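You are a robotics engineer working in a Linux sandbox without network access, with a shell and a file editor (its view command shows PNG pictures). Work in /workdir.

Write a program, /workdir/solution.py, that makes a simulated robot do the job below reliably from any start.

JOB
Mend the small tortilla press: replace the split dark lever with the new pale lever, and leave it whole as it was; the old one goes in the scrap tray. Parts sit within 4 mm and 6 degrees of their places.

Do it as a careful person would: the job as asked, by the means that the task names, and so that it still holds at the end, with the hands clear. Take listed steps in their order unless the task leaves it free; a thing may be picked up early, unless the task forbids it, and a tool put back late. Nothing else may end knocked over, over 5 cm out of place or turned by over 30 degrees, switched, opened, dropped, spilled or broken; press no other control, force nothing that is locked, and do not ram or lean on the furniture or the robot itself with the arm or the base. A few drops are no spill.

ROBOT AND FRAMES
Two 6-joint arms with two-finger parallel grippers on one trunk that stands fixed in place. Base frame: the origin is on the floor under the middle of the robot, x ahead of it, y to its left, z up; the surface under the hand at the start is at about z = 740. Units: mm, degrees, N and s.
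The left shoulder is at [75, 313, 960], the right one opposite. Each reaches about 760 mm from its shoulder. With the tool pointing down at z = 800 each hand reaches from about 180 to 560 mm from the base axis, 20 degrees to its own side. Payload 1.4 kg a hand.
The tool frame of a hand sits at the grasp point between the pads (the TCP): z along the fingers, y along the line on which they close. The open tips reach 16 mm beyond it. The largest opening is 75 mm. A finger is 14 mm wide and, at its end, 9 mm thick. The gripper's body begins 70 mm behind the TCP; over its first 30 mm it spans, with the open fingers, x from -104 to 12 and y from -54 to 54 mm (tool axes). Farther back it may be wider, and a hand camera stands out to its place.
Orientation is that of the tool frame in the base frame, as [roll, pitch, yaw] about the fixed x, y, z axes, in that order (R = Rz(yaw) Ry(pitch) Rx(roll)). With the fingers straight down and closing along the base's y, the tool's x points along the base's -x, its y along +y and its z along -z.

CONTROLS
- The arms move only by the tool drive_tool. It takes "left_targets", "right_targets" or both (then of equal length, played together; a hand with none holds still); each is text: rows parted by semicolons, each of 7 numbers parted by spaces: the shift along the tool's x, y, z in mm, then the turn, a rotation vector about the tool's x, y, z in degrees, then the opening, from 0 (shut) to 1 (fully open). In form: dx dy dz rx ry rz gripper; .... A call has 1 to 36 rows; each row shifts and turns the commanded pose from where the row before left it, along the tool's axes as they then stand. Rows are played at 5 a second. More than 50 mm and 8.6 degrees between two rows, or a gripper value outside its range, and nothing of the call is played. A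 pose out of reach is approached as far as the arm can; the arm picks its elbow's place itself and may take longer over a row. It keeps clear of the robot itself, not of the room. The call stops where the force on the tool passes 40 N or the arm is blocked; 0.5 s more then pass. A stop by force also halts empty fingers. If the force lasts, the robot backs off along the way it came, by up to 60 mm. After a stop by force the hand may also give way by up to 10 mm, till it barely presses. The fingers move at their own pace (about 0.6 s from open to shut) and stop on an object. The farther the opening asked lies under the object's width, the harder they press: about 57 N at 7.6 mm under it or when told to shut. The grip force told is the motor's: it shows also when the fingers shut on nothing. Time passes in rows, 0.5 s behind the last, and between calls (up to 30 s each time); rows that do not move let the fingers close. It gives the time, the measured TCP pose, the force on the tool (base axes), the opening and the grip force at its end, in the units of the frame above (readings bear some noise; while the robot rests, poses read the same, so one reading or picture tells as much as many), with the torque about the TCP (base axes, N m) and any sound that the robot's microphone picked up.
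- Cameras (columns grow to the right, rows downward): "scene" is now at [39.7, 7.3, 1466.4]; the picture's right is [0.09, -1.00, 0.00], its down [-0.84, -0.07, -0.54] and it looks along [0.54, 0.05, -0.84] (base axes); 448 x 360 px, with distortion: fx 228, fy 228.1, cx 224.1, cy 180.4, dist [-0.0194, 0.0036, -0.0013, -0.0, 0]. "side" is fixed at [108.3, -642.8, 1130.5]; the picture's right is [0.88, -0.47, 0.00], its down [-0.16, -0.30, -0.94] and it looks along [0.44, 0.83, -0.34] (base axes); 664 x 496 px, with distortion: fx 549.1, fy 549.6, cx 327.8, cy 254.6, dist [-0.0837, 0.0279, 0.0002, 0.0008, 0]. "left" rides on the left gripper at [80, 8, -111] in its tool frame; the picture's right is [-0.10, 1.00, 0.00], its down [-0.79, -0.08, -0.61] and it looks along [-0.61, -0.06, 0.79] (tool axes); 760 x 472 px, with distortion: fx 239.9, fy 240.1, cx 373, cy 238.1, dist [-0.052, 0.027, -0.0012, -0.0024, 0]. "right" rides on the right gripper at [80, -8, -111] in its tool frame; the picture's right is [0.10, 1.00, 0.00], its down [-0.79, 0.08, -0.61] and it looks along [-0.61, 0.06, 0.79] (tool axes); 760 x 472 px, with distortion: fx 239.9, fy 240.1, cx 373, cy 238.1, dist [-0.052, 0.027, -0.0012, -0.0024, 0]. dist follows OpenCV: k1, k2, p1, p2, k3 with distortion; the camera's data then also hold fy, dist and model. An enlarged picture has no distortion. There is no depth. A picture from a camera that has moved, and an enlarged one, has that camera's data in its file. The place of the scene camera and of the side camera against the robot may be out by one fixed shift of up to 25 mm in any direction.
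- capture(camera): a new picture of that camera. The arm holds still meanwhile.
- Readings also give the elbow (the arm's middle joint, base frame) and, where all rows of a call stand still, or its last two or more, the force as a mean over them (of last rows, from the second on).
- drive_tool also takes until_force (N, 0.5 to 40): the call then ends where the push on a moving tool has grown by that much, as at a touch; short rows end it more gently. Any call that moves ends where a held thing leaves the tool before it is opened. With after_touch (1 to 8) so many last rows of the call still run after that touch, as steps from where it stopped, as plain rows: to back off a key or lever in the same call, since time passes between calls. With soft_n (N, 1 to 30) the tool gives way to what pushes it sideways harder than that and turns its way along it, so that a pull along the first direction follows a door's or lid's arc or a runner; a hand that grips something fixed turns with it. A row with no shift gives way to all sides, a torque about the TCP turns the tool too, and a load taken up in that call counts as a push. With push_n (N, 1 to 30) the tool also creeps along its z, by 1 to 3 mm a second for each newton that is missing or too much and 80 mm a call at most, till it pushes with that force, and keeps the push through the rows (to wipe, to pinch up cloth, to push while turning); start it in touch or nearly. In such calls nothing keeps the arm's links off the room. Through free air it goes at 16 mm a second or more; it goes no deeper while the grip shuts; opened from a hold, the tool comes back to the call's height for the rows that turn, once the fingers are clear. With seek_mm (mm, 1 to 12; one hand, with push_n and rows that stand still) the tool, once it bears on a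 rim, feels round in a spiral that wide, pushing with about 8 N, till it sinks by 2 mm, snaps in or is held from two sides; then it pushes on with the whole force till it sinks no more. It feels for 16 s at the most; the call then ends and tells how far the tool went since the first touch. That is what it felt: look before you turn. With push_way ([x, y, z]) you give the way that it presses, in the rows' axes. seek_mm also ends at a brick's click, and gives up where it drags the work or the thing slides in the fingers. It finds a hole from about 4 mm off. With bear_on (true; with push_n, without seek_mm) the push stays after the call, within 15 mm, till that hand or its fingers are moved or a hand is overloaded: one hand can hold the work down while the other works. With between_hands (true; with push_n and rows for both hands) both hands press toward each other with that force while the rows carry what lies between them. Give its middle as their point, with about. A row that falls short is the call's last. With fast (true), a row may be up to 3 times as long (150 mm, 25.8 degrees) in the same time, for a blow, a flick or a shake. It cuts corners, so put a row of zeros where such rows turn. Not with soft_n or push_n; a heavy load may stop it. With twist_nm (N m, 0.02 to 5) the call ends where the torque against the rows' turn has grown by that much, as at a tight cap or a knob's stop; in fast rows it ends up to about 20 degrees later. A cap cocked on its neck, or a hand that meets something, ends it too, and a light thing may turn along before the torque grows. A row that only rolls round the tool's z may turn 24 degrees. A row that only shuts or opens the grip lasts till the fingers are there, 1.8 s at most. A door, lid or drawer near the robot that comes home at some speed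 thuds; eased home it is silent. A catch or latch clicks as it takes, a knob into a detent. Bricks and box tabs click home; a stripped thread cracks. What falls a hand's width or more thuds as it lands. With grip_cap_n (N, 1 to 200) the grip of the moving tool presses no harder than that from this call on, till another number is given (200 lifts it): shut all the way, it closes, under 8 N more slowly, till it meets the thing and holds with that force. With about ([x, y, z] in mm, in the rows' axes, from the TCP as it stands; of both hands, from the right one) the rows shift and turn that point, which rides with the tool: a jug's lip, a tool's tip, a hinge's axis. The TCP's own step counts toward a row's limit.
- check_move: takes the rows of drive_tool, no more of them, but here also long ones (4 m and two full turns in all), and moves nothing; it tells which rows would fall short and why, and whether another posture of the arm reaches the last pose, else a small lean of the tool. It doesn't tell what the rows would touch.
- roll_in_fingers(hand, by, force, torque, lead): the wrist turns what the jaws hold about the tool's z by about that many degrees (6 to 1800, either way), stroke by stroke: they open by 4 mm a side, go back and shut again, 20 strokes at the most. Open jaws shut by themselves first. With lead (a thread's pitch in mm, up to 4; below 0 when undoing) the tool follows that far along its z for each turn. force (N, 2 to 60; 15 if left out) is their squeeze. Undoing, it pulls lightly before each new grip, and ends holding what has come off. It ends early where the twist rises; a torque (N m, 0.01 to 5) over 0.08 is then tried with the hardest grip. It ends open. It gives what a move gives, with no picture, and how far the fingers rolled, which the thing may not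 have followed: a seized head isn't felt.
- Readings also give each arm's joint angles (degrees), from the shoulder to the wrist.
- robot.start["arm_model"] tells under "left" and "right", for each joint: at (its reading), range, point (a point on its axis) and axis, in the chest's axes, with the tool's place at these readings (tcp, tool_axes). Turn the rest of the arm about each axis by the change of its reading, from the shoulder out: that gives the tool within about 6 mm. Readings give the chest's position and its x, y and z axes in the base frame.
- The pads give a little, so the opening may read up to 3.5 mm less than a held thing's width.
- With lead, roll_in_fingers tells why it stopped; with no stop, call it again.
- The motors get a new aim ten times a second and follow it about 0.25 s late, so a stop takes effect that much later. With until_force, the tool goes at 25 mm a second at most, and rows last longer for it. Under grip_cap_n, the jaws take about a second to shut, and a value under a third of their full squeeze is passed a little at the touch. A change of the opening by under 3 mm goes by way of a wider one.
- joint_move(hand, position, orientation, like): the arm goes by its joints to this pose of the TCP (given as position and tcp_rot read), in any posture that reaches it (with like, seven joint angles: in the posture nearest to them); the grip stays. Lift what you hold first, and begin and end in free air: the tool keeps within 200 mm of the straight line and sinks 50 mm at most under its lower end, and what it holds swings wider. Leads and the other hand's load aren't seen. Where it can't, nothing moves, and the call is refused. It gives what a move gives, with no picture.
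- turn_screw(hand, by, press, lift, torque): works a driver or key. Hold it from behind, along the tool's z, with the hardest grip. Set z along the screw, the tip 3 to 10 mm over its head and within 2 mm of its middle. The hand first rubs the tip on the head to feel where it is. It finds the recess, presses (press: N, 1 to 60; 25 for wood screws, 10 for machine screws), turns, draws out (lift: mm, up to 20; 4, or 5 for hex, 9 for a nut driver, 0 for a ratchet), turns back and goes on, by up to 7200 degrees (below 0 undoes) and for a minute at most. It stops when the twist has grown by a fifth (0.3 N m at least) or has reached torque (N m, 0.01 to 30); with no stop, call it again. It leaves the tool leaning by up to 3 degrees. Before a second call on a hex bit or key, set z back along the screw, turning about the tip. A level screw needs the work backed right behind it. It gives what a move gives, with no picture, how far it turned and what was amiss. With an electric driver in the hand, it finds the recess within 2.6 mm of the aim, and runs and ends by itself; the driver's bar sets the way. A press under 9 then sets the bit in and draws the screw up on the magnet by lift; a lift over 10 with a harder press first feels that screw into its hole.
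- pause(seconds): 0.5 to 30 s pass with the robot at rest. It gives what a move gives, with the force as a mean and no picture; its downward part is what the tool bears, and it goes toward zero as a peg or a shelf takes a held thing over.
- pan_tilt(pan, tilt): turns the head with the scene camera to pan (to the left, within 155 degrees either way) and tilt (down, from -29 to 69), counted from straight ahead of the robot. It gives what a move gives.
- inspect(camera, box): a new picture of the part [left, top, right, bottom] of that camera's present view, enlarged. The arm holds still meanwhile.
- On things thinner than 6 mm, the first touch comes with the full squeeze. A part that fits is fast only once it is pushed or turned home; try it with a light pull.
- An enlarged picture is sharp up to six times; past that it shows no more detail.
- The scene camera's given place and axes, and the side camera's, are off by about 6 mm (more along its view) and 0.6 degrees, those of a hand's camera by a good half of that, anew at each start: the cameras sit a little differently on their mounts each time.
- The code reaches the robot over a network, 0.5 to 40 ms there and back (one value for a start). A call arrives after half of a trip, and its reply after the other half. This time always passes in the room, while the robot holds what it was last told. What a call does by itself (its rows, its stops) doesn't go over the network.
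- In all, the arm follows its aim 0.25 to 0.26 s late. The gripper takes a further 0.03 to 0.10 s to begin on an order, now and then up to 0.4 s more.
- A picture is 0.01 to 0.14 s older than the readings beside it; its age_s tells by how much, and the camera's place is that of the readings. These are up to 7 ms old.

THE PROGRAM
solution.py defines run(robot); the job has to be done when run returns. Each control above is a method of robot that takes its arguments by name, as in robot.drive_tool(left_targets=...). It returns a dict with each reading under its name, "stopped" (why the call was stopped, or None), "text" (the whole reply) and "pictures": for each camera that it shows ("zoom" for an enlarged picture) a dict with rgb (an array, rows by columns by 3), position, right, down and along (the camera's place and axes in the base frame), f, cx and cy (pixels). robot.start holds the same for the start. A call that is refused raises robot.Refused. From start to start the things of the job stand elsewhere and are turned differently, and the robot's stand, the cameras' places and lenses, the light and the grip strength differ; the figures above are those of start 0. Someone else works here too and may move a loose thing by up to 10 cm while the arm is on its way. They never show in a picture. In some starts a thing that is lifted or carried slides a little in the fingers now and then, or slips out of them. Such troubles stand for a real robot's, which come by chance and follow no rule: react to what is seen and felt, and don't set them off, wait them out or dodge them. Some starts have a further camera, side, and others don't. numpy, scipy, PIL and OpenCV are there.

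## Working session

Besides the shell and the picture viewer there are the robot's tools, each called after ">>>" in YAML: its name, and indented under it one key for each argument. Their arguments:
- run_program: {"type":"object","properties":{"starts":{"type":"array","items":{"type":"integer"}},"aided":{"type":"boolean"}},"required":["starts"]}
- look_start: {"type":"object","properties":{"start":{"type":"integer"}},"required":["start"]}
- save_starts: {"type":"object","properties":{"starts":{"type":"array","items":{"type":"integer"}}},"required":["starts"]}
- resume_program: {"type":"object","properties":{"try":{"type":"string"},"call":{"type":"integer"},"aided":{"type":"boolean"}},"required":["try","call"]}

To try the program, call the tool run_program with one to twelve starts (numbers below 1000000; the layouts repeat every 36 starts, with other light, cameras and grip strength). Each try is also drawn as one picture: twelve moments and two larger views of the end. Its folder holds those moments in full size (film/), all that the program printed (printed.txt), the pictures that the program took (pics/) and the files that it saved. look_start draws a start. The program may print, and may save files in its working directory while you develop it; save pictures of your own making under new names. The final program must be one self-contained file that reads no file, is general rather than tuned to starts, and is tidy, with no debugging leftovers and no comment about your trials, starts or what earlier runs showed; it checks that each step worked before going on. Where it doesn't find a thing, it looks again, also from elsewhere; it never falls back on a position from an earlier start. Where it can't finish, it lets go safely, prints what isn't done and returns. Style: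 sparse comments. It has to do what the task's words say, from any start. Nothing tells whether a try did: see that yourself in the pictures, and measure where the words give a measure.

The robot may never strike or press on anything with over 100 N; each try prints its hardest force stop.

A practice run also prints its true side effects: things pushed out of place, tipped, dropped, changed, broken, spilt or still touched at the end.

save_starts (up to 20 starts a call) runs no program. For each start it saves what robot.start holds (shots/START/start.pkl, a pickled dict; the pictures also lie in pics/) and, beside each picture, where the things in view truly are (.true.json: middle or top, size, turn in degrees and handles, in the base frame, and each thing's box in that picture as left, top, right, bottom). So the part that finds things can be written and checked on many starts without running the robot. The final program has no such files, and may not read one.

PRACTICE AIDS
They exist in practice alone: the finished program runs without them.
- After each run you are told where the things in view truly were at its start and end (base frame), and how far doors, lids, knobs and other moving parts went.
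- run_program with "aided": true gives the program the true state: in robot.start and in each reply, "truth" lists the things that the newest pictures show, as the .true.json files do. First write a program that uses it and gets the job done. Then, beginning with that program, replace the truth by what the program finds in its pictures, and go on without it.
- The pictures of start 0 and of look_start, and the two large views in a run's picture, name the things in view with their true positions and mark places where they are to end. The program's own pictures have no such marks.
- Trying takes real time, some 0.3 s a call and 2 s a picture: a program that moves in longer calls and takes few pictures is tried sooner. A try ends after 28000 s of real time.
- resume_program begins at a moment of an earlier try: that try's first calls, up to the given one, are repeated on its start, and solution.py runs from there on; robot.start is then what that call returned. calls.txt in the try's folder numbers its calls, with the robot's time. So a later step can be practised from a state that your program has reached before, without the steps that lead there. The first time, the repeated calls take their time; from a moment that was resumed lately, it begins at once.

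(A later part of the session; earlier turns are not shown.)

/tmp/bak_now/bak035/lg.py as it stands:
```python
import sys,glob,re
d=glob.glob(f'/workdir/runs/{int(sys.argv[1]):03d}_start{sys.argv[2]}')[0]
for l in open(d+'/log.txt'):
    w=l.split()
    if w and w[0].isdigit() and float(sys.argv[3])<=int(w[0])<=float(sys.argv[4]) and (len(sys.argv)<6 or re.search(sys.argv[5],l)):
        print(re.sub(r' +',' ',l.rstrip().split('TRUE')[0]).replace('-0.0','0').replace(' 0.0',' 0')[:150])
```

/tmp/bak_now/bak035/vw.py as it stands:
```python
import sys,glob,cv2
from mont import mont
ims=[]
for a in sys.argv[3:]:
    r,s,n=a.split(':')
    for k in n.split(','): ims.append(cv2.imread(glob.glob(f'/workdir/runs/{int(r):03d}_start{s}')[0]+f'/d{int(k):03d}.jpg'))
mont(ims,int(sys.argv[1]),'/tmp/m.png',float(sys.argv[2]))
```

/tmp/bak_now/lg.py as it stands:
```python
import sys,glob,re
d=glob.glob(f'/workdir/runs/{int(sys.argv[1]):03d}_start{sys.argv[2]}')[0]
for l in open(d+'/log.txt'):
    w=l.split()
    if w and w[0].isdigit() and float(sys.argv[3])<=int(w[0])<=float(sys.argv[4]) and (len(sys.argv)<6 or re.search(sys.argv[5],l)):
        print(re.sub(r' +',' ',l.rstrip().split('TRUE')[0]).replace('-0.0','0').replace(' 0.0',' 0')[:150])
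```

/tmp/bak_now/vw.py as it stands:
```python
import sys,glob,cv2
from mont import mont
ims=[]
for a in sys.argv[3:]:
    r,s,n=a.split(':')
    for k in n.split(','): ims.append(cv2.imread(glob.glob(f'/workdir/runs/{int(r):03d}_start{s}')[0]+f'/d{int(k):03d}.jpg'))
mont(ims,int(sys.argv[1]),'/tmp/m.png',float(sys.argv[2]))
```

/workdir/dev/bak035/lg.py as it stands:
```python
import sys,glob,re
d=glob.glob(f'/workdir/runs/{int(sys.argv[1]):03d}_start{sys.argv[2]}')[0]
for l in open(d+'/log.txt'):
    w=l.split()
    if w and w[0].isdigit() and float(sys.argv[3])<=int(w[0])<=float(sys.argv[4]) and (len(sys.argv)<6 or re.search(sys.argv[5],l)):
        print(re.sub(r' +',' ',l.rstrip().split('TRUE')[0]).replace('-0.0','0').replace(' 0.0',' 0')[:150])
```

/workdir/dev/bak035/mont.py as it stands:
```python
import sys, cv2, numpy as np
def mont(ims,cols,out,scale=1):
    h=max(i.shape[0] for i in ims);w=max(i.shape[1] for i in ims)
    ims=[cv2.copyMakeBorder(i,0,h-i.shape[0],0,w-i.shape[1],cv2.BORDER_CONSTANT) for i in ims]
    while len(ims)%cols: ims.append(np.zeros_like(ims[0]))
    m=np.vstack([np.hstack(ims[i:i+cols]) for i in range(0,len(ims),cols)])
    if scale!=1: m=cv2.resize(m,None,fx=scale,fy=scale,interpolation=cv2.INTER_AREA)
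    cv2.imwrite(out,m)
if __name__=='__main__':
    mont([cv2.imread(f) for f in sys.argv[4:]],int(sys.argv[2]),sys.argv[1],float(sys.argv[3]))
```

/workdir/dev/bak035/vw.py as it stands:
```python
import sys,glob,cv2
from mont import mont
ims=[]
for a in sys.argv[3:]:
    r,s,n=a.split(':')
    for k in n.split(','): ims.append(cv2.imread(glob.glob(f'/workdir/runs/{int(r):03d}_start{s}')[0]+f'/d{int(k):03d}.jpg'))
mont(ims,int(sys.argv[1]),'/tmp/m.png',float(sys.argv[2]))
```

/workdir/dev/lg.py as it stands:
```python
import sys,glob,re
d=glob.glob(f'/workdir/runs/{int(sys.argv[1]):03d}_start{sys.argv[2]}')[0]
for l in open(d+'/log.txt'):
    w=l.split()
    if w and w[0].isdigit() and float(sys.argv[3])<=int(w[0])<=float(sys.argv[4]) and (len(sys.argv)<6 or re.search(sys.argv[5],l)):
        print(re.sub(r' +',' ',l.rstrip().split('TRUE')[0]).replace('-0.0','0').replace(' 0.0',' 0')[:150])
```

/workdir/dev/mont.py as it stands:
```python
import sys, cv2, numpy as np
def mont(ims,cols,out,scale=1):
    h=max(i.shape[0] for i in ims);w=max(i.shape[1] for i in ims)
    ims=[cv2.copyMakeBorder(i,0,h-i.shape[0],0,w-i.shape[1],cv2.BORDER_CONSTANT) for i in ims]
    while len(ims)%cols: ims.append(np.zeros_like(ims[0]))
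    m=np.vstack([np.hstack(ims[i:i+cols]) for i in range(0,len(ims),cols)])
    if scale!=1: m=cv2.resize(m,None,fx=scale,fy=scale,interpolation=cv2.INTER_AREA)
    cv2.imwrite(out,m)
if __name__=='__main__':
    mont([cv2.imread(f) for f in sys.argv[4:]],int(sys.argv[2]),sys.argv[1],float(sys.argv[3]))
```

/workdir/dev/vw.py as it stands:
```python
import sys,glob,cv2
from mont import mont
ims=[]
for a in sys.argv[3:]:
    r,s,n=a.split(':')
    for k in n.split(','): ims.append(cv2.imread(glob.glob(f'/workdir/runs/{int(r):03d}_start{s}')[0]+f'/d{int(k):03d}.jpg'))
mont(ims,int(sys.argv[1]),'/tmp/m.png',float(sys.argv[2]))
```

>>> run_program:
  starts: [289,290,292,293,296,299,300,302,304,305,307,308]
  aided: true

```text
start 289: the program ran to its end; ended at 519 s after 290 calls; force stops 0; side effects: none; picture: runs/061_start289/film.png
truly, at the start (base frame, mm): small tortilla press middle [545.0, 126.0, 798.0], turned -54.0 degrees; new pale lever middle [547.0, -87.0, 754.0], turned -2.0 degrees; red-knobbed pivot pin middle [467.0, 218.0, 838.0], turned -54.0 degrees; split dark lever middle [554.0, 114.0, 838.0], turned -54.0 degrees; mend tray top [512.0, -200.0, 744.0], turned -90.0 degrees; scrap tray middle [512.0, -200.0, 757.0], turned -90.0 degrees; small tortilla press lid middle [538.0, 132.0, 797.0], turned to -0.0 degrees (shut 0.0, open 105.0)
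truly, at the end (base frame, mm): small tortilla press middle [545.0, 126.0, 798.0], turned -54.0 degrees; new pale lever middle [553.0, 113.0, 838.0], turned -54.0 degrees; red-knobbed pivot pin middle [467.0, 218.0, 838.0], turned -54.0 degrees; split dark lever middle [520.0, -200.0, 758.0], turned -178.0 degrees; mend tray top [512.0, -200.0, 744.0], turned -90.0 degrees; scrap tray middle [512.0, -200.0, 757.0], turned -90.0 degrees
truly, parts that move: small tortilla press lid turns from 0 (shut) to 105 (open) degrees: -0 at the start, -0 to -0 on the way, -0 at the end
t159 grasp Setback: the dark lever isn't where it was.
Done: the pale lever is pinned in the press and the dark one lies in the scrap tray.

start 290: the program ran to its end; ended at 402 s after 217 calls; force stops 0; side effects: none; picture: runs/061_start290/film.png
truly, at the start (base frame, mm): small tortilla press middle [336.0, 95.0, 798.0], turned -125.0 degrees; new pale lever middle [329.0, -152.0, 754.0], turned -4.0 degrees; red-knobbed pivot pin middle [398.0, 198.0, 838.0], turned -125.0 degrees; split dark lever middle [327.0, 83.0, 838.0], turned -125.0 degrees; mend tray top [362.0, -250.0, 744.0], turned -90.0 degrees; small tortilla press lid middle [339.0, 103.0, 797.0], turned to -0.0 degrees (shut 0.0, open 105.0); scrap tray middle [362.0, -250.0, 757.0], turned -90.0 degrees; leaflet middle [655.0, 66.0, 873.0], turned -88.0 degrees
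truly, at the end (base frame, mm): small tortilla press middle [336.0, 95.0, 798.0], turned -125.0 degrees; new pale lever middle [328.0, 82.0, 838.0], turned -125.0 degrees; red-knobbed pivot pin middle [399.0, 198.0, 838.0], turned -125.0 degrees; split dark lever middle [360.0, -251.0, 758.0], turned -179.0 degrees; mend tray top [362.0, -250.0, 744.0], turned -90.0 degrees; scrap tray middle [362.0, -250.0, 757.0], turned -90.0 degrees; small tortilla press lid middle [339.0, 103.0, 797.0], turned to -0.0 degrees (shut 0.0, open 105.0)
truly, parts that move: small tortilla press lid turns from 0 (shut) to 105 (open) degrees: -0 at the start, -0 to -0 on the way, -0 at the end
Done: the pale lever is pinned in the press and the dark one lies in the scrap tray.

start 292: the program ran to its end; ended at 380 s after 182 calls; force stops 0; side effects: none; picture: runs/061_start292/film.png
truly, at the start (base frame, mm): small tortilla press middle [450.0, 128.0, 798.0], turned -93.0 degrees; new pale lever middle [344.0, -94.0, 754.0], turned 6.0 degrees; red-knobbed pivot pin middle [448.0, 249.0, 838.0], turned -93.0 degrees; split dark lever middle [450.0, 113.0, 838.0], turned -93.0 degrees; mend tray top [362.0, -250.0, 744.0], turned -90.0 degrees; small tortilla press lid middle [449.0, 136.0, 797.0], turned to -0.0 degrees (shut 0.0, open 105.0); scrap tray middle [362.0, -250.0, 757.0], turned -90.0 degrees; leaflet middle [708.0, 41.0, 873.0], turned -91.0 degrees
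truly, at the end (base frame, mm): small tortilla press middle [450.0, 128.0, 798.0], turned -93.0 degrees; new pale lever middle [450.0, 113.0, 838.0], turned -93.0 degrees; red-knobbed pivot pin middle [448.0, 249.0, 838.0], turned -93.0 degrees; split dark lever middle [359.0, -250.0, 758.0], turned -180.0 degrees; mend tray top [362.0, -250.0, 744.0], turned -90.0 degrees; scrap tray middle [362.0, -250.0, 757.0], turned -90.0 degrees; small tortilla press lid middle [449.0, 136.0, 797.0], turned to -0.0 degrees (shut 0.0, open 105.0)
truly, parts that move: small tortilla press lid turns from 0 (shut) to 105 (open) degrees: -0 at the start, -0 to -0 on the way, -0 at the end
t184 grasp Setback: the pale lever isn't where it was.
Done: the pale lever is pinned in the press and the dark one lies in the scrap tray.

start 293: the program ran to its end; ended at 428 s after 237 calls; force stops 0; side effects: none; picture: runs/061_start293/film.png
truly, at the start (base frame, mm): small tortilla press middle [525.0, 35.0, 798.0], turned -65.0 degrees; new pale lever middle [562.0, -180.0, 754.0], turned -4.0 degrees; red-knobbed pivot pin middle [465.0, 140.0, 838.0], turned -65.0 degrees; split dark lever middle [531.0, 21.0, 838.0], turned -65.0 degrees; mend tray top [562.0, -300.0, 744.0], turned -90.0 degrees; scrap tray middle [562.0, -300.0, 757.0], turned -90.0 degrees; small tortilla press lid middle [519.0, 42.0, 797.0], turned to -0.0 degrees (shut 0.0, open 105.0)
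truly, at the end (base frame, mm): small tortilla press middle [525.0, 35.0, 798.0], turned -65.0 degrees; new pale lever middle [532.0, 21.0, 838.0], turned -65.0 degrees; red-knobbed pivot pin middle [466.0, 140.0, 838.0], turned -64.0 degrees; split dark lever middle [570.0, -300.0, 758.0], turned -179.0 degrees; mend tray top [562.0, -300.0, 744.0], turned -90.0 degrees; scrap tray middle [562.0, -300.0, 757.0], turned -90.0 degrees
truly, parts that move: small tortilla press lid turns from 0 (shut) to 105 (open) degrees: -0 at the start, -0 to -0 on the way, -0 at the end
Done: the pale lever is pinned in the press and the dark one lies in the scrap tray.

start 296: the program ran to its end; ended at 412 s after 229 calls; force stops 0; side effects: none; picture: runs/061_start296/film.png
truly, at the start (base frame, mm): small tortilla press middle [518.0, 200.0, 798.0], turned -40.0 degrees; new pale lever middle [505.0, -38.0, 754.0], turned 174.0 degrees; red-knobbed pivot pin middle [421.0, 271.0, 838.0], turned -40.0 degrees; split dark lever middle [530.0, 190.0, 838.0], turned -40.0 degrees; mend tray top [527.0, -172.0, 744.0], turned 82.0 degrees; small tortilla press lid middle [510.0, 203.0, 797.0], turned to -0.0 degrees (shut 0.0, open 105.0); scrap tray middle [527.0, -172.0, 757.0], turned 82.0 degrees
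truly, at the end (base frame, mm): small tortilla press middle [518.0, 200.0, 798.0], turned -40.0 degrees; new pale lever middle [531.0, 190.0, 838.0], turned -40.0 degrees; red-knobbed pivot pin middle [421.0, 271.0, 838.0], turned -41.0 degrees; split dark lever middle [534.0, -169.0, 758.0], turned -8.0 degrees; mend tray top [527.0, -172.0, 744.0], turned 82.0 degrees; small tortilla press lid middle [510.0, 203.0, 797.0], turned to -0.0 degrees (shut 0.0, open 105.0)
truly, parts that move: small tortilla press lid turns from 0 (shut) to 105 (open) degrees: -0 at the start, -0 to -0 on the way, -0 at the end
Done: the pale lever is pinned in the press and the dark one lies in the scrap tray.

start 299: the program ran to its end; ended at 1138 s after 381 calls; force stops 0; side effects: none; picture: runs/061_start299/film.png
truly, at the start (base frame, mm): small tortilla press middle [442.0, 5.0, 798.0], turned -56.0 degrees; new pale lever middle [517.0, -234.0, 754.0], turned 2.0 degrees; red-knobbed pivot pin middle [368.0, 100.0, 838.0], turned -56.0 degrees; split dark lever middle [451.0, -8.0, 838.0], turned -56.0 degrees; mend tray top [462.0, -350.0, 744.0], turned -90.0 degrees; small tortilla press lid middle [436.0, 11.0, 797.0], turned to -0.0 degrees (shut 0.0, open 105.0); scrap tray middle [462.0, -350.0, 757.0], turned -90.0 degrees
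truly, at the end (base frame, mm): small tortilla press middle [442.0, 5.0, 798.0], turned -56.0 degrees; new pale lever middle [517.0, -234.0, 754.0], turned 2.0 degrees; red-knobbed pivot pin middle [321.0, 68.0, 834.0], turned -56.0 degrees; split dark lever middle [389.0, 205.0, 754.0], turned 23.0 degrees; mend tray top [462.0, -350.0, 744.0], turned -90.0 degrees; scrap tray middle [462.0, -350.0, 757.0], turned -90.0 degrees
truly, parts that move: small tortilla press lid turns from 0 (shut) to 105 (open) degrees: -0 at the start, -0 to -0 on the way, -0 at the end
t132 grasp Setback: the press isn't where it was.
t175 grasp Setback: the press isn't where it was.
t218 grasp Setback: the press isn't where it was.
t259 grasp Setback: the press isn't where it was.
t299 grasp Setback: the press isn't where it was.
t345 calibrate Setback: the right hand doesn't see the press.
t409 calibrate Setback: the right hand doesn't see the press.
t428 hunt t445 hunt Setback: the press isn't to be seen.
t449 hunt t466 hunt Setback: the press isn't to be seen.
t470 hunt t624 scrap Setback: the scrap tray isn't where it was.
t657 hunt t714 grasp Setback: the dark lever isn't where it was.
t729 hunt t772 grasp Setback: the dark lever isn't where it was.
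The dark lever is given up; mending the press all the same.
t786 hunt t840 grasp Setback: the pale lever isn't where it was.
t852 hunt t905 grasp Setback: the pale lever isn't where it was.
t917 hunt t969 grasp Setback: the pale lever isn't where it was.
t981 hunt t1030 grasp Setback: the pale lever isn't where it was.
t1042 hunt t1097 grasp Setback: the pale lever isn't where it was.
t1115 hunt Not done: the dark lever isn't seen in the scrap tray; the pale lever isn't seen in its place; the pin isn't seen to be home.

start 300: the program ran to its end; ended at 368 s after 200 calls; force stops 0; side effects: none; picture: runs/061_start300/film.png
truly, at the start (base frame, mm): small tortilla press middle [369.0, 54.0, 798.0], turned -88.0 degrees; new pale lever middle [418.0, -159.0, 754.0], turned -171.0 degrees; red-knobbed pivot pin middle [358.0, 174.0, 838.0], turned -88.0 degrees; split dark lever middle [370.0, 39.0, 838.0], turned -88.0 degrees; mend tray top [412.0, -300.0, 744.0], turned -90.0 degrees; small tortilla press lid middle [367.0, 62.0, 797.0], turned to -0.0 degrees (shut 0.0, open 105.0); scrap tray middle [412.0, -300.0, 757.0], turned -90.0 degrees
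truly, at the end (base frame, mm): small tortilla press middle [369.0, 54.0, 798.0], turned -88.0 degrees; new pale lever middle [369.0, 39.0, 838.0], turned -89.0 degrees; red-knobbed pivot pin middle [358.0, 174.0, 838.0], turned -89.0 degrees; split dark lever middle [413.0, -299.0, 758.0], turned -180.0 degrees; mend tray top [412.0, -300.0, 744.0], turned -90.0 degrees; scrap tray middle [412.0, -300.0, 757.0], turned -90.0 degrees
truly, parts that move: small tortilla press lid turns from 0 (shut) to 105 (open) degrees: -0 at the start, -0 to -0 on the way, -0 at the end
Done: the pale lever is pinned in the press and the dark one lies in the scrap tray.

start 302: the program ran to its end; ended at 379 s after 203 calls; force stops 0; side effects: none; picture: runs/061_start302/film.png
truly, at the start (base frame, mm): small tortilla press middle [434.0, 12.0, 798.0], turned -83.0 degrees; new pale lever middle [424.0, -181.0, 754.0], turned -3.0 degrees; red-knobbed pivot pin middle [410.0, 130.0, 838.0], turned -83.0 degrees; split dark lever middle [436.0, -3.0, 838.0], turned -83.0 degrees; mend tray top [412.0, -300.0, 744.0], turned -90.0 degrees; small tortilla press lid middle [431.0, 20.0, 797.0], turned to -0.0 degrees (shut 0.0, open 105.0); scrap tray middle [412.0, -300.0, 757.0], turned -90.0 degrees
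truly, at the end (base frame, mm): small tortilla press middle [434.0, 12.0, 798.0], turned -83.0 degrees; new pale lever middle [437.0, -3.0, 838.0], turned -83.0 degrees; red-knobbed pivot pin middle [411.0, 130.0, 838.0], turned -82.0 degrees; split dark lever middle [412.0, -303.0, 758.0], turned -180.0 degrees; mend tray top [412.0, -300.0, 744.0], turned -90.0 degrees; scrap tray middle [412.0, -300.0, 757.0], turned -90.0 degrees
truly, parts that move: small tortilla press lid turns from 0 (shut) to 105 (open) degrees: -0 at the start, -0 to -0 on the way, -0 at the end
Done: the pale lever is pinned in the press and the dark one lies in the scrap tray.

start 304: the program ran to its end; ended at 450 s after 253 calls; force stops 0; side effects: none; picture: runs/061_start304/film.png
truly, at the start (base frame, mm): small tortilla press middle [416.0, 170.0, 798.0], turned -93.0 degrees; new pale lever middle [521.0, -22.0, 754.0], turned -179.0 degrees; red-knobbed pivot pin middle [414.0, 290.0, 838.0], turned -93.0 degrees; split dark lever middle [415.0, 154.0, 838.0], turned -93.0 degrees; mend tray top [462.0, -150.0, 744.0], turned -90.0 degrees; small tortilla press lid middle [414.0, 178.0, 797.0], turned to -0.0 degrees (shut 0.0, open 105.0); scrap tray middle [462.0, -150.0, 757.0], turned -90.0 degrees
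truly, at the end (base frame, mm): small tortilla press middle [416.0, 170.0, 798.0], turned -93.0 degrees; new pale lever middle [416.0, 154.0, 838.0], turned -93.0 degrees; red-knobbed pivot pin middle [414.0, 290.0, 838.0], turned -93.0 degrees; split dark lever middle [467.0, -153.0, 758.0], turned 1.0 degrees; mend tray top [462.0, -150.0, 744.0], turned -90.0 degrees; small tortilla press lid middle [414.0, 178.0, 797.0], turned to -0.0 degrees (shut 0.0, open 105.0)
truly, parts that move: small tortilla press lid turns from 0 (shut) to 105 (open) degrees: -0 at the start, -0 to -0 on the way, -0 at the end
Done: the pale lever is pinned in the press and the dark one lies in the scrap tray.

start 305: the program ran to its end; ended at 500 s after 269 calls; force stops 0; side effects: none; picture: runs/061_start305/film.png
truly, at the start (base frame, mm): small tortilla press middle [472.0, 144.0, 798.0], turned -78.0 degrees; new pale lever middle [475.0, -76.0, 754.0], turned -8.0 degrees; red-knobbed pivot pin middle [439.0, 259.0, 838.0], turned -78.0 degrees; split dark lever middle [475.0, 128.0, 838.0], turned -78.0 degrees; mend tray top [512.0, -200.0, 744.0], turned -90.0 degrees; small tortilla press lid middle [468.0, 151.0, 797.0], turned to -0.0 degrees (shut 0.0, open 105.0); scrap tray middle [512.0, -200.0, 757.0], turned -90.0 degrees
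truly, at the end (base frame, mm): small tortilla press middle [472.0, 144.0, 798.0], turned -78.0 degrees; new pale lever middle [475.0, 128.0, 838.0], turned -79.0 degrees; red-knobbed pivot pin middle [440.0, 259.0, 838.0], turned -78.0 degrees; split dark lever middle [516.0, -203.0, 758.0], turned -1.0 degrees; mend tray top [512.0, -200.0, 744.0], turned -90.0 degrees; small tortilla press lid middle [468.0, 151.0, 797.0], turned to -0.0 degrees (shut 0.0, open 105.0)
truly, parts that move: small tortilla press lid turns from 0 (shut) to 105 (open) degrees: -0 at the start, -0 to -0 on the way, -0 at the end
t191 grasp Setback: the hand doesn't get to the dark lever.
Done: the pale lever is pinned in the press and the dark one lies in the scrap tray.

start 307: the program ran to its end; ended at 417 s after 237 calls; force stops 0; side effects: none; picture: runs/061_start307/film.png
truly, at the start (base frame, mm): small tortilla press middle [438.0, 68.0, 798.0], turned -84.0 degrees; new pale lever middle [252.0, -33.0, 754.0], turned -75.0 degrees; red-knobbed pivot pin middle [416.0, 187.0, 838.0], turned -84.0 degrees; split dark lever middle [439.0, 53.0, 838.0], turned -84.0 degrees; mend tray top [362.0, -300.0, 744.0], turned -90.0 degrees; small tortilla press lid middle [435.0, 76.0, 797.0], turned to -0.0 degrees (shut 0.0, open 105.0); scrap tray middle [362.0, -300.0, 757.0], turned -90.0 degrees; leaflet middle [672.0, 2.0, 873.0], turned -85.0 degrees
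truly, at the end (base frame, mm): small tortilla press middle [438.0, 68.0, 798.0], turned -84.0 degrees; new pale lever middle [440.0, 53.0, 838.0], turned -84.0 degrees; red-knobbed pivot pin middle [416.0, 187.0, 838.0], turned -83.0 degrees; split dark lever middle [361.0, -305.0, 758.0], turned -180.0 degrees; mend tray top [362.0, -300.0, 744.0], turned -90.0 degrees; scrap tray middle [362.0, -300.0, 757.0], turned -90.0 degrees
truly, parts that move: small tortilla press lid turns from 0 (shut) to 105 (open) degrees: -0 at the start, -0 to -0 on the way, -0 at the end
Done: the pale lever is pinned in the press and the dark one lies in the scrap tray.

start 308: the program ran to its end; ended at 439 s after 241 calls; force stops 0; side effects: none; picture: runs/061_start308/film.png
truly, at the start (base frame, mm): small tortilla press middle [371.0, 204.0, 798.0], turned -147.0 degrees; new pale lever middle [397.0, -59.0, 754.0], turned -9.0 degrees; red-knobbed pivot pin middle [467.0, 276.0, 838.0], turned -147.0 degrees; split dark lever middle [358.0, 195.0, 838.0], turned -147.0 degrees; mend tray top [362.0, -200.0, 744.0], turned -90.0 degrees; small tortilla press lid middle [376.0, 210.0, 797.0], turned to -0.0 degrees (shut 0.0, open 105.0); scrap tray middle [362.0, -200.0, 757.0], turned -90.0 degrees; leaflet middle [703.0, 71.0, 873.0], turned -85.0 degrees
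truly, at the end (base frame, mm): small tortilla press middle [371.0, 204.0, 798.0], turned -147.0 degrees; new pale lever middle [357.0, 197.0, 838.0], turned -148.0 degrees; red-knobbed pivot pin middle [467.0, 275.0, 838.0], turned -147.0 degrees; split dark lever middle [362.0, -202.0, 758.0], turned -179.0 degrees; mend tray top [362.0, -200.0, 744.0], turned -90.0 degrees; small tortilla press lid middle [376.0, 210.0, 797.0], turned to -0.0 degrees (shut 0.0, open 105.0); scrap tray middle [362.0, -200.0, 757.0], turned -90.0 degrees
truly, parts that move: small tortilla press lid turns from 0 (shut) to 105 (open) degrees: -0 at the start, -0 to -0 on the way, -0 at the end
Done: the pale lever is pinned in the press and the dark one lies in the scrap tray.
```

```bash
cd /workdir/dev; python3 lg.py 61 299 0 480 '#|plan|!!|hunt|bias|mount|fork|calib' | cut -c1-150
```

```text
 16 7 hunt press [413.7 -3.7 797.9] -55.3 [([442.0, 5.0, 798.0], -56.0)]
 16 7 hunt tray [ 449. -351.9 773. ] 1.0 [([462.0, -350.0, 757.0], -90.0)]
 16 7 hunt new [ 502.3 -235.3 754. ] 2.7 [([517.0, -234.0, 754.0], 2.0)]
 16 8 hunt new [ 500.9 -235.4 754. ] 2.6 [([517.0, -234.0, 754.0], 2.0)]
 16 9 calibrate right
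 33 12 mount [ 81. -8.3 -110.5]
 33 13 #3 press q0.47 c0.61 d 22.6 -8.6 -3.7 1.4 0.2 -3.9
 33 13 #3 press q0.58 c0.64 d 3.8 0.5 -1.2 -0.2 0.9 0.3
 33 13 #3 press q0.49 c0.60 d 24.2 -8.6 2.2 1.8 2.2 -3.3
 33 13 #3 press q0.64 c0.65 d 2.6 3.6 -8.9 -0.4 -0.6 -0.2
 33 13 #3 press q0.53 c0.58 d 28.1 -11.5 1.1 3.7 3.1 -4.4
 33 13 #3 press q0.59 c0.65 d 0.5 -0.1 0.4 0 1.4 0.3
 33 13 #3 press q0.58 c0.66 d 24.3 -7.9 -11.5 1.0 -1.8 -3.3
 33 13 #3 press q0.58 c0.64 d -0.1 -0.2 0 0.2 -0.9 -0.3
 33 13 #3 press q0.58 c0.64 d 26.0 -10.1 -2.8 0.2 0.7 -3.8
 33 13 #3 press q0.59 c0.65 d 0.1 0.4 -0.8 -0.1 0 0
 33 13 bias [-2.4 -1.1 -3.9] [-22.4 20.1 6.2]
 33 13 calibrate left
 60 17 mount [ 76.6 7.8 -108.1]
 60 18 #4 press q0.75 c0.77 d 23.5 9.8 2.5 1.1 -3.6 -3.2
 60 18 #4 press q0.75 c0.77 d -0.2 0.1 0 -0.1 -0.1 -0.1
 60 18 bias [ 3.8 0.7 -3.2] [-2.2 0.1 -3.6]
 67 21 #5 press q0.71 c0.76 d -1.3 -0.9 0.8 0.2 0.1 -0.1
 67 21 #5 old q0.79 c0.78 d -0.3 0.1 0 0 0 0.1
 67 21 #5 pin q0.61 c0.39 d -0.2 -0.8 0 0 0 0.7
 67 21 fork out 0.8 old -0.3 
 75 24 #6 press q0.78 c0.72 d 2.6 3.3 -0.1 -0.6 -1.1 -0.1
 82 30 #7 press q0.76 c0.73 d -0.9 -0.4 0.1 0.1 0.2 0.1
 89 34 #8 press q0.79 c0.75 d 0.2 -0.1 0.5 0 0 0
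 93 37 #9 press q0.77 c0.68 d 0.4 0.2 0.9 0.1 -0.1 0
 102 44 #10 press q0.78 c0.46 d 0.6 0.5 1.7 -0.1 -0.1 -0.1
 115 50 #11 press q0.74 c0.79 d -3.4 -3.3 0.7 0.4 0.9 0
 115 50 #11 old q0.96 c0.49 d 0.1 -0.1 0 0 0 0.2
 115 50 #11 pin q0.80 c0.41 d 0.2 -0.6 0 0 0 0.4
 115 50 fork out 57.0 old -0.1 
 115 50 plan right x 80.0 tw 180 p 24 from [354.6 105.2 838. ] -55 to [ 583.3 -349.5 758. ] -179 scrap
 132 54 #12 press q0.44 c0.48 d 2.6 11.8 3.0 0 0.4 -2.0
 132 54 !! grasp Trouble("the press isn't where it was")
 142 58 hunt press [413.5 -3.7 797.9] -55.3 [([442.0, 5.0, 798.0], -56.0)]
 142 58 hunt tray [ 449.2 -351.9 773. ] 1.0 [([462.0, -350.0, 757.0], -90.0)]
 142 58 hunt new [ 502.5 -235.3 754. ] 2.7 [([517.0, -234.0, 754.0], 2.0)]
 142 59 hunt new [ 500.8 -235.4 754. ] 2.6 [([517.0, -234.0, 754.0], 2.0)]
 158 63 #15 press q0.75 c0.79 d -2.7 -1.1 -0.1 0 0 -0.1
 158 63 #15 old q0.97 c0.48 d 0 0 0 0 0 0.1
 158 63 #15 pin q0.81 c0.44 d 0.2 0.1 0 0 0 0.4
 158 63 fork out 56.9 old -0.1 
 158 63 plan right x 80.0 tw 180 p 24 from [354.6 105. 837.9] -55 to [ 583.5 -349.5 758. ] -179 scrap
 175 67 #16 press q0.45 c0.49 d 2.6 11.8 3.0 0 0.4 -2.1
 175 67 !! grasp Trouble("the press isn't where it was")
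 185 71 hunt press [413.5 -3.7 797.9] -55.2 [([442.0, 5.0, 798.0], -56.0)]
 185 71 hunt tray [ 449.1 -351.9 773. ] 1.0 [([462.0, -350.0, 757.0], -90.0)]
 185 71 hunt new [ 502.7 -235.2 754. ] 2.7 [([517.0, -234.0, 754.0], 2.0)]
 185 72 hunt new [ 500.8 -235.5 754. ] 2.6 [([517.0, -234.0, 754.0], 2.0)]
 201 76 #19 press q0.73 c0.81 d -2.5 -0.5 0.6 0.1 0 -0.1
 201 76 #19 old q0.97 c0.50 d -0.1 0.2 0.1 0 0 0
 201 76 #19 pin q0.82 c0.41 d 0.1 0 0 0 0 0.4
 201 76 fork out 56.9 old -0.2 
 201 76 plan right x 80.0 tw 180 p 24 from [355.2 105.3 838. ] -55 to [ 583.4 -349.5 758. ] -179 scrap
 219 80 #20 press q0.48 c0.55 d 2.7 8.6 3.1 -0.6 0.1 -1.6
 219 80 !! grasp Trouble("the press isn't where it was")
 229 84 hunt press [413.4 -3.7 797.9] -55.2 [([442.0, 5.0, 798.0], -56.0)]
 229 84 hunt tray [ 449.2 -351.9 773. ] 1.0 [([462.0, -350.0, 757.0], -90.0)]
 229 84 hunt new [ 502.6 -235.3 754. ] 2.7 [([517.0, -234.0, 754.0], 2.0)]
 229 85 hunt new [ 500.9 -235.4 754. ] 2.6 [([517.0, -234.0, 754.0], 2.0)]
 243 89 #23 press q0.76 c0.69 d -2.2 -0.6 -1.2 -0.1 0.3 -0.1
 243 89 #23 old q0.93 c0.74 d 0.1 -0.1 0 0 0 -0.4
 243 89 #23 pin q0.81 c0.43 d 0.2 0.2 0 0 0 0.5
 243 89 fork out 56.8 old -0.2 
 243 89 plan right x 80.0 tw 180 p 30 from [355.2 104.9 838. ] -55 to [ 583.4 -349.4 758. ] -179 scrap
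 260 93 #24 press q0.49 c0.24 d 3.2 12.6 3.4 -0.4 -0.4 -1.3
 260 93 !! grasp Trouble("the press isn't where it was")
 270 97 hunt press [413.5 -3.7 797.9] -55.2 [([442.0, 5.0, 798.0], -56.0)]
 270 97 hunt tray [ 449.1 -351.9 773. ] 1.0 [([462.0, -350.0, 757.0], -90.0)]
 270 97 hunt new [ 502.6 -235.3 754. ] 2.7 [([517.0, -234.0, 754.0], 2.0)]
 270 98 hunt new [ 500.8 -235.5 754. ] 2.6 [([517.0, -234.0, 754.0], 2.0)]
 283 102 #27 press q0.75 c0.68 d -2.2 -0.7 0.1 -0.1 -0.1 0
 283 102 #27 old q0.93 c0.72 d -0.1 0 0 0 0 -0.1
 283 102 #27 pin q0.81 c0.43 d 0 0.1 0 0 0 0.3
 283 102 fork out 56.6 old -0.3 
 283 102 plan right x 80.0 tw 180 p 24 from [355.1 104.9 838. ] -55 to [ 583.3 -349.5 758. ] -179 scrap
 300 106 #28 press q0.53 c0.14 d 1.4 12.8 3.1 -0.5 -0.4 -3.1
 300 106 !! grasp Trouble("the press isn't where it was")
 309 110 hunt press [399.6 68.2 797.9] 124.4 [([442.0, 5.0, 798.0], -56.0)]
 309 110 hunt tray [ 449.1 -351.9 773. ] 1.0 [([462.0, -350.0, 757.0], -90.0)]
 309 110 hunt new [ 502.5 -235.3 754. ] 2.7 [([517.0, -234.0, 754.0], 2.0)]
 309 111 hunt new [ 500.9 -235.4 754. ] 2.6 [([517.0, -234.0, 754.0], 2.0)]
 309 112 calibrate right
 324 115 mount [ 80.7 -8.3 -110. ]
 324 116 #31 press q0.38 c0.28 d 13.1 19.1 1.0 -0.5 0.8 -3.5
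 324 116 #31 press q0.39 c0.28 d 0.2 0.8 1.3 -0.3 0.6 -0.2
 324 116 #31 press q0.41 c0.56 d -43.1 23.0 -2.4 0.2 0 -3.5
 324 116 #31 press q0.40 c0.56 d 0.1 -0.1 -0.1 0 0 0
 324 116 #31 press q0.38 c0.31 d 3.9 18.2 -0.9 -1.3 1.5 -2.8
 324 116 #31 press q0.38 c0.29 d -0.1 1.1 2.0 -0.4 0.9 -0.3
 324 116 #31 press q0.38 c0.36 d -13.3 18.7 0.2 2.2 -1.5 -3.7
 324 116 #31 press q0.38 c0.34 d -0.2 0.2 -0.3 0.3 -0.2 -0.2
 324 116 #31 press q0.40 c0.20 d 22.7 17.2 -0.7 -1.5 -0.6 -2.9
 324 116 #31 press q0.41 c0.20 d -0.1 0.1 -0.3 -0.1 -0.2 0
 334 119 mount [ 80.7 -8.3 -110. ]
 334 120 #32 press q0.34 c0.21 d -14.4 18.7 1.7 1.0 -0.4 -3.5
 334 120 #32 press q0.33 c0.21 d -0.1 0 0.1 0.1 -0.1 0
 334 120 #32 press q0.41 c0.41 d -41.9 27.1 9.0 -1.5 0.6 -3.7
 334 120 #32 press q0.41 c0.40 d 0.4 0.6 2.0 -0.2 0.6 -0.1
 334 120 #32 press q0.37 c0.30 d -41.4 15.9 -0.3 1.0 0.3 -2.4
 334 120 #32 press q0.37 c0.33 d -0.5 -2.4 -4.4 0.8 -1.1 0.4
 334 120 #32 press q0.40 c0.41 d -34.2 31.7 2.0 -4.9 0.7 -5.2
 334 120 #32 press q0.42 c0.40 d -0.3 1.8 4.4 -0.6 0.6 -0.2
 334 120 #32 press q0.34 c0.21 d -14.5 21.4 -0.5 -2.7 -0.5 -3.5
 334 120 #32 press q0.33 c0.21 d 0 0.2 -0.1 -0.2 0 0
 345 123 mount [ 80.8 -8.3 -110.2]
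 345 124 #33 press q0.37 c0.28 d 14.5 22.2 8.1 -2.9 1.2 -3.5
 345 124 #33 press q0.36 c0.31 d -0.1 0.4 1.1 -0.3 0.2 0
 345 124 #33 press q0.40 c0.41 d -19.9 22.3 -2.1 0.2 -0.5 -3.7
 345 124 #33 press q0.39 c0.38 d -0.1 -0.3 -1.3 0.8 -0.1 -0.3
 345 124 #33 press q0.39 c0.38 d -10.9 23.0 1.4 -3.5 0 -3.1
 345 124 #33 press q0.39 c0.38 d -0.1 -0.3 -1.1 0 -0.3 0.2
 345 124 #33 press q0.40 c0.41 d 30.6 21.4 5.1 -2.8 1.3 -3.8
 345 124 #33 press q0.40 c0.42 d 0.2 0.4 1.0 -0.3 0.3 0
 345 124 #33 press q0.34 c0.29 d 29.7 12.0 -9.1 1.1 -1.0 -3.1
 345 124 #33 press q0.37 c0.29 d -8.2 -3.0 -5.6 1.9 -1.4 0
 345 124 !! calibrate Trouble("the right hand doesn't see the press")
 363 128 hunt press [400.1 67.6 797.9] 124.5 [([442.0, 5.0, 798.0], -56.0)]
 363 128 hunt tray [ 448.9 -351.8 773. ] 1.0 [([462.0, -350.0, 757.0], -90.0)]
 363 128 hunt new [ 502.3 -235.2 754. ] 2.7 [([517.0, -234.0, 754.0], 2.0)]
 363 129 hunt new [ 500.9 -235.4 754. ] 2.6 [([517.0, -234.0, 754.0], 2.0)]
 363 130 calibrate right
 380 133 mount [ 80.7 -8.4 -110.1]
 380 134 #36 press q0.42 c0.48 d -43.0 26.3 4.3 -1.8 2.3 -4.1
 380 134 #36 press q0.42 c0.48 d 0.3 0.4 0.8 -0.2 0.3 -0.1
 380 134 #36 press q0.43 c0.56 d -43.0 24.4 0.2 0.2 0.9 -3.7
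 380 134 #36 press q0.44 c0.56 d 0.1 0.3 1.1 -0.1 0.3 -0.1
 380 134 #36 press q0.44 c0.25 d 23.9 20.7 3.5 -2.3 -1.2 -2.3
 380 134 #36 press q0.45 c0.25 d -0.1 0.4 0.3 -0.2 0 0
 380 134 #36 press q0.43 c0.30 d 21.0 22.0 -7.8 -2.4 -2.4 -4.2
 380 134 #36 press q0.43 c0.30 d -0.2 0.2 0.2 -0.1 -0.1 0
 380 134 #36 press q0.35 c0.34 d -19.8 21.1 -2.3 -1.6 -0.7 -3.5
 380 134 #36 press q0.36 c0.31 d 0.3 -0.9 -2.8 0.1 -1.0 0.3
 394 137 mount [ 80.7 -8.3 -110.1]
 394 138 #37 press q0.36 c0.49 d -40.1 25.7 2.7 -2.2 0.4 -3.5
 394 138 #37 press q0.42 c0.45 d 0.1 5.1 2.9 -3.1 0.5 -0.5
 394 138 #37 press q0.43 c0.45 d -40.0 27.5 7.6 -1.4 0.7 -3.9
 394 138 #37 press q0.42 c0.44 d 0.2 0.7 2.3 -0.2 0.5 -0.1
 394 138 #37 press q0.31 c0.22 d -3.7 17.4 -4.8 -2.1 -0.7 -2.1
 394 138 #37 press q0.38 c0.27 d -6.8 4.0 1.6 -2.5 1.8 -0.6
 394 138 #37 press q0.41 c0.45 d -32.8 33.2 3.4 -4.9 0.7 -5.3
 394 138 #37 press q0.42 c0.44 d -0.4 1.5 3.7 -0.5 0.4 -0.1
 394 138 #37 press q0.38 c0.15 d -13.9 17.5 -3.1 0.7 -1.0 -3.5
 394 138 #37 press q0.38 c0.15 d 0 -0.1 0 0.1 -0.3 0.1
 409 141 mount [ 80.8 -8.3 -110.2]
 409 142 #38 press q0.37 c0.30 d 0.2 23.3 0.5 -2.6 0.8 -4.0
 409 142 #38 press q0.43 c0.31 d -9.6 -0.1 -0.3 -0.9 -0.1 0.6
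 409 142 #38 press q0.42 c0.38 d -19.0 22.2 -3.1 0.7 -0.7 -3.9
 409 142 #38 press q0.42 c0.37 d -0.1 -0.3 -1.5 0.6 -0.3 -0.1
 409 142 #38 press q0.41 c0.37 d -39.8 25.1 -7.7 -1.8 -2.4 -4.2
 409 142 #38 press q0.43 c0.35 d -0.7 1.3 -3.3 -1.4 -1.3 0.1
 409 142 #38 press q0.41 c0.42 d 31.3 21.6 5.4 -2.7 1.1 -3.9
 409 142 #38 press q0.40 c0.43 d 0.3 0.6 1.6 -0.5 0.7 0
 409 142 #38 press q0.31 c0.45 d -21.8 19.6 -2.0 -1.4 0.3 -3.7
 409 142 #38 press q0.42 c0.32 d 11.8 7.0 -0.9 -5.1 0.1 0
 409 142 !! calibrate Trouble("the right hand doesn't see the press")
 429 146 !! hunt Trouble("the press isn't to be seen")
 446 149 !! hunt Trouble("the press isn't to be seen")
 450 152 !! hunt Trouble("the press isn't to be seen")
 466 155 !! hunt Trouble("the press isn't to be seen")
 470 158 !! hunt Trouble("the press isn't to be seen")
```

```bash
cd /workdir/dev; python3 vw.py 2 0.85 61:299:3,4,12,28
```

```text
(no output)
```

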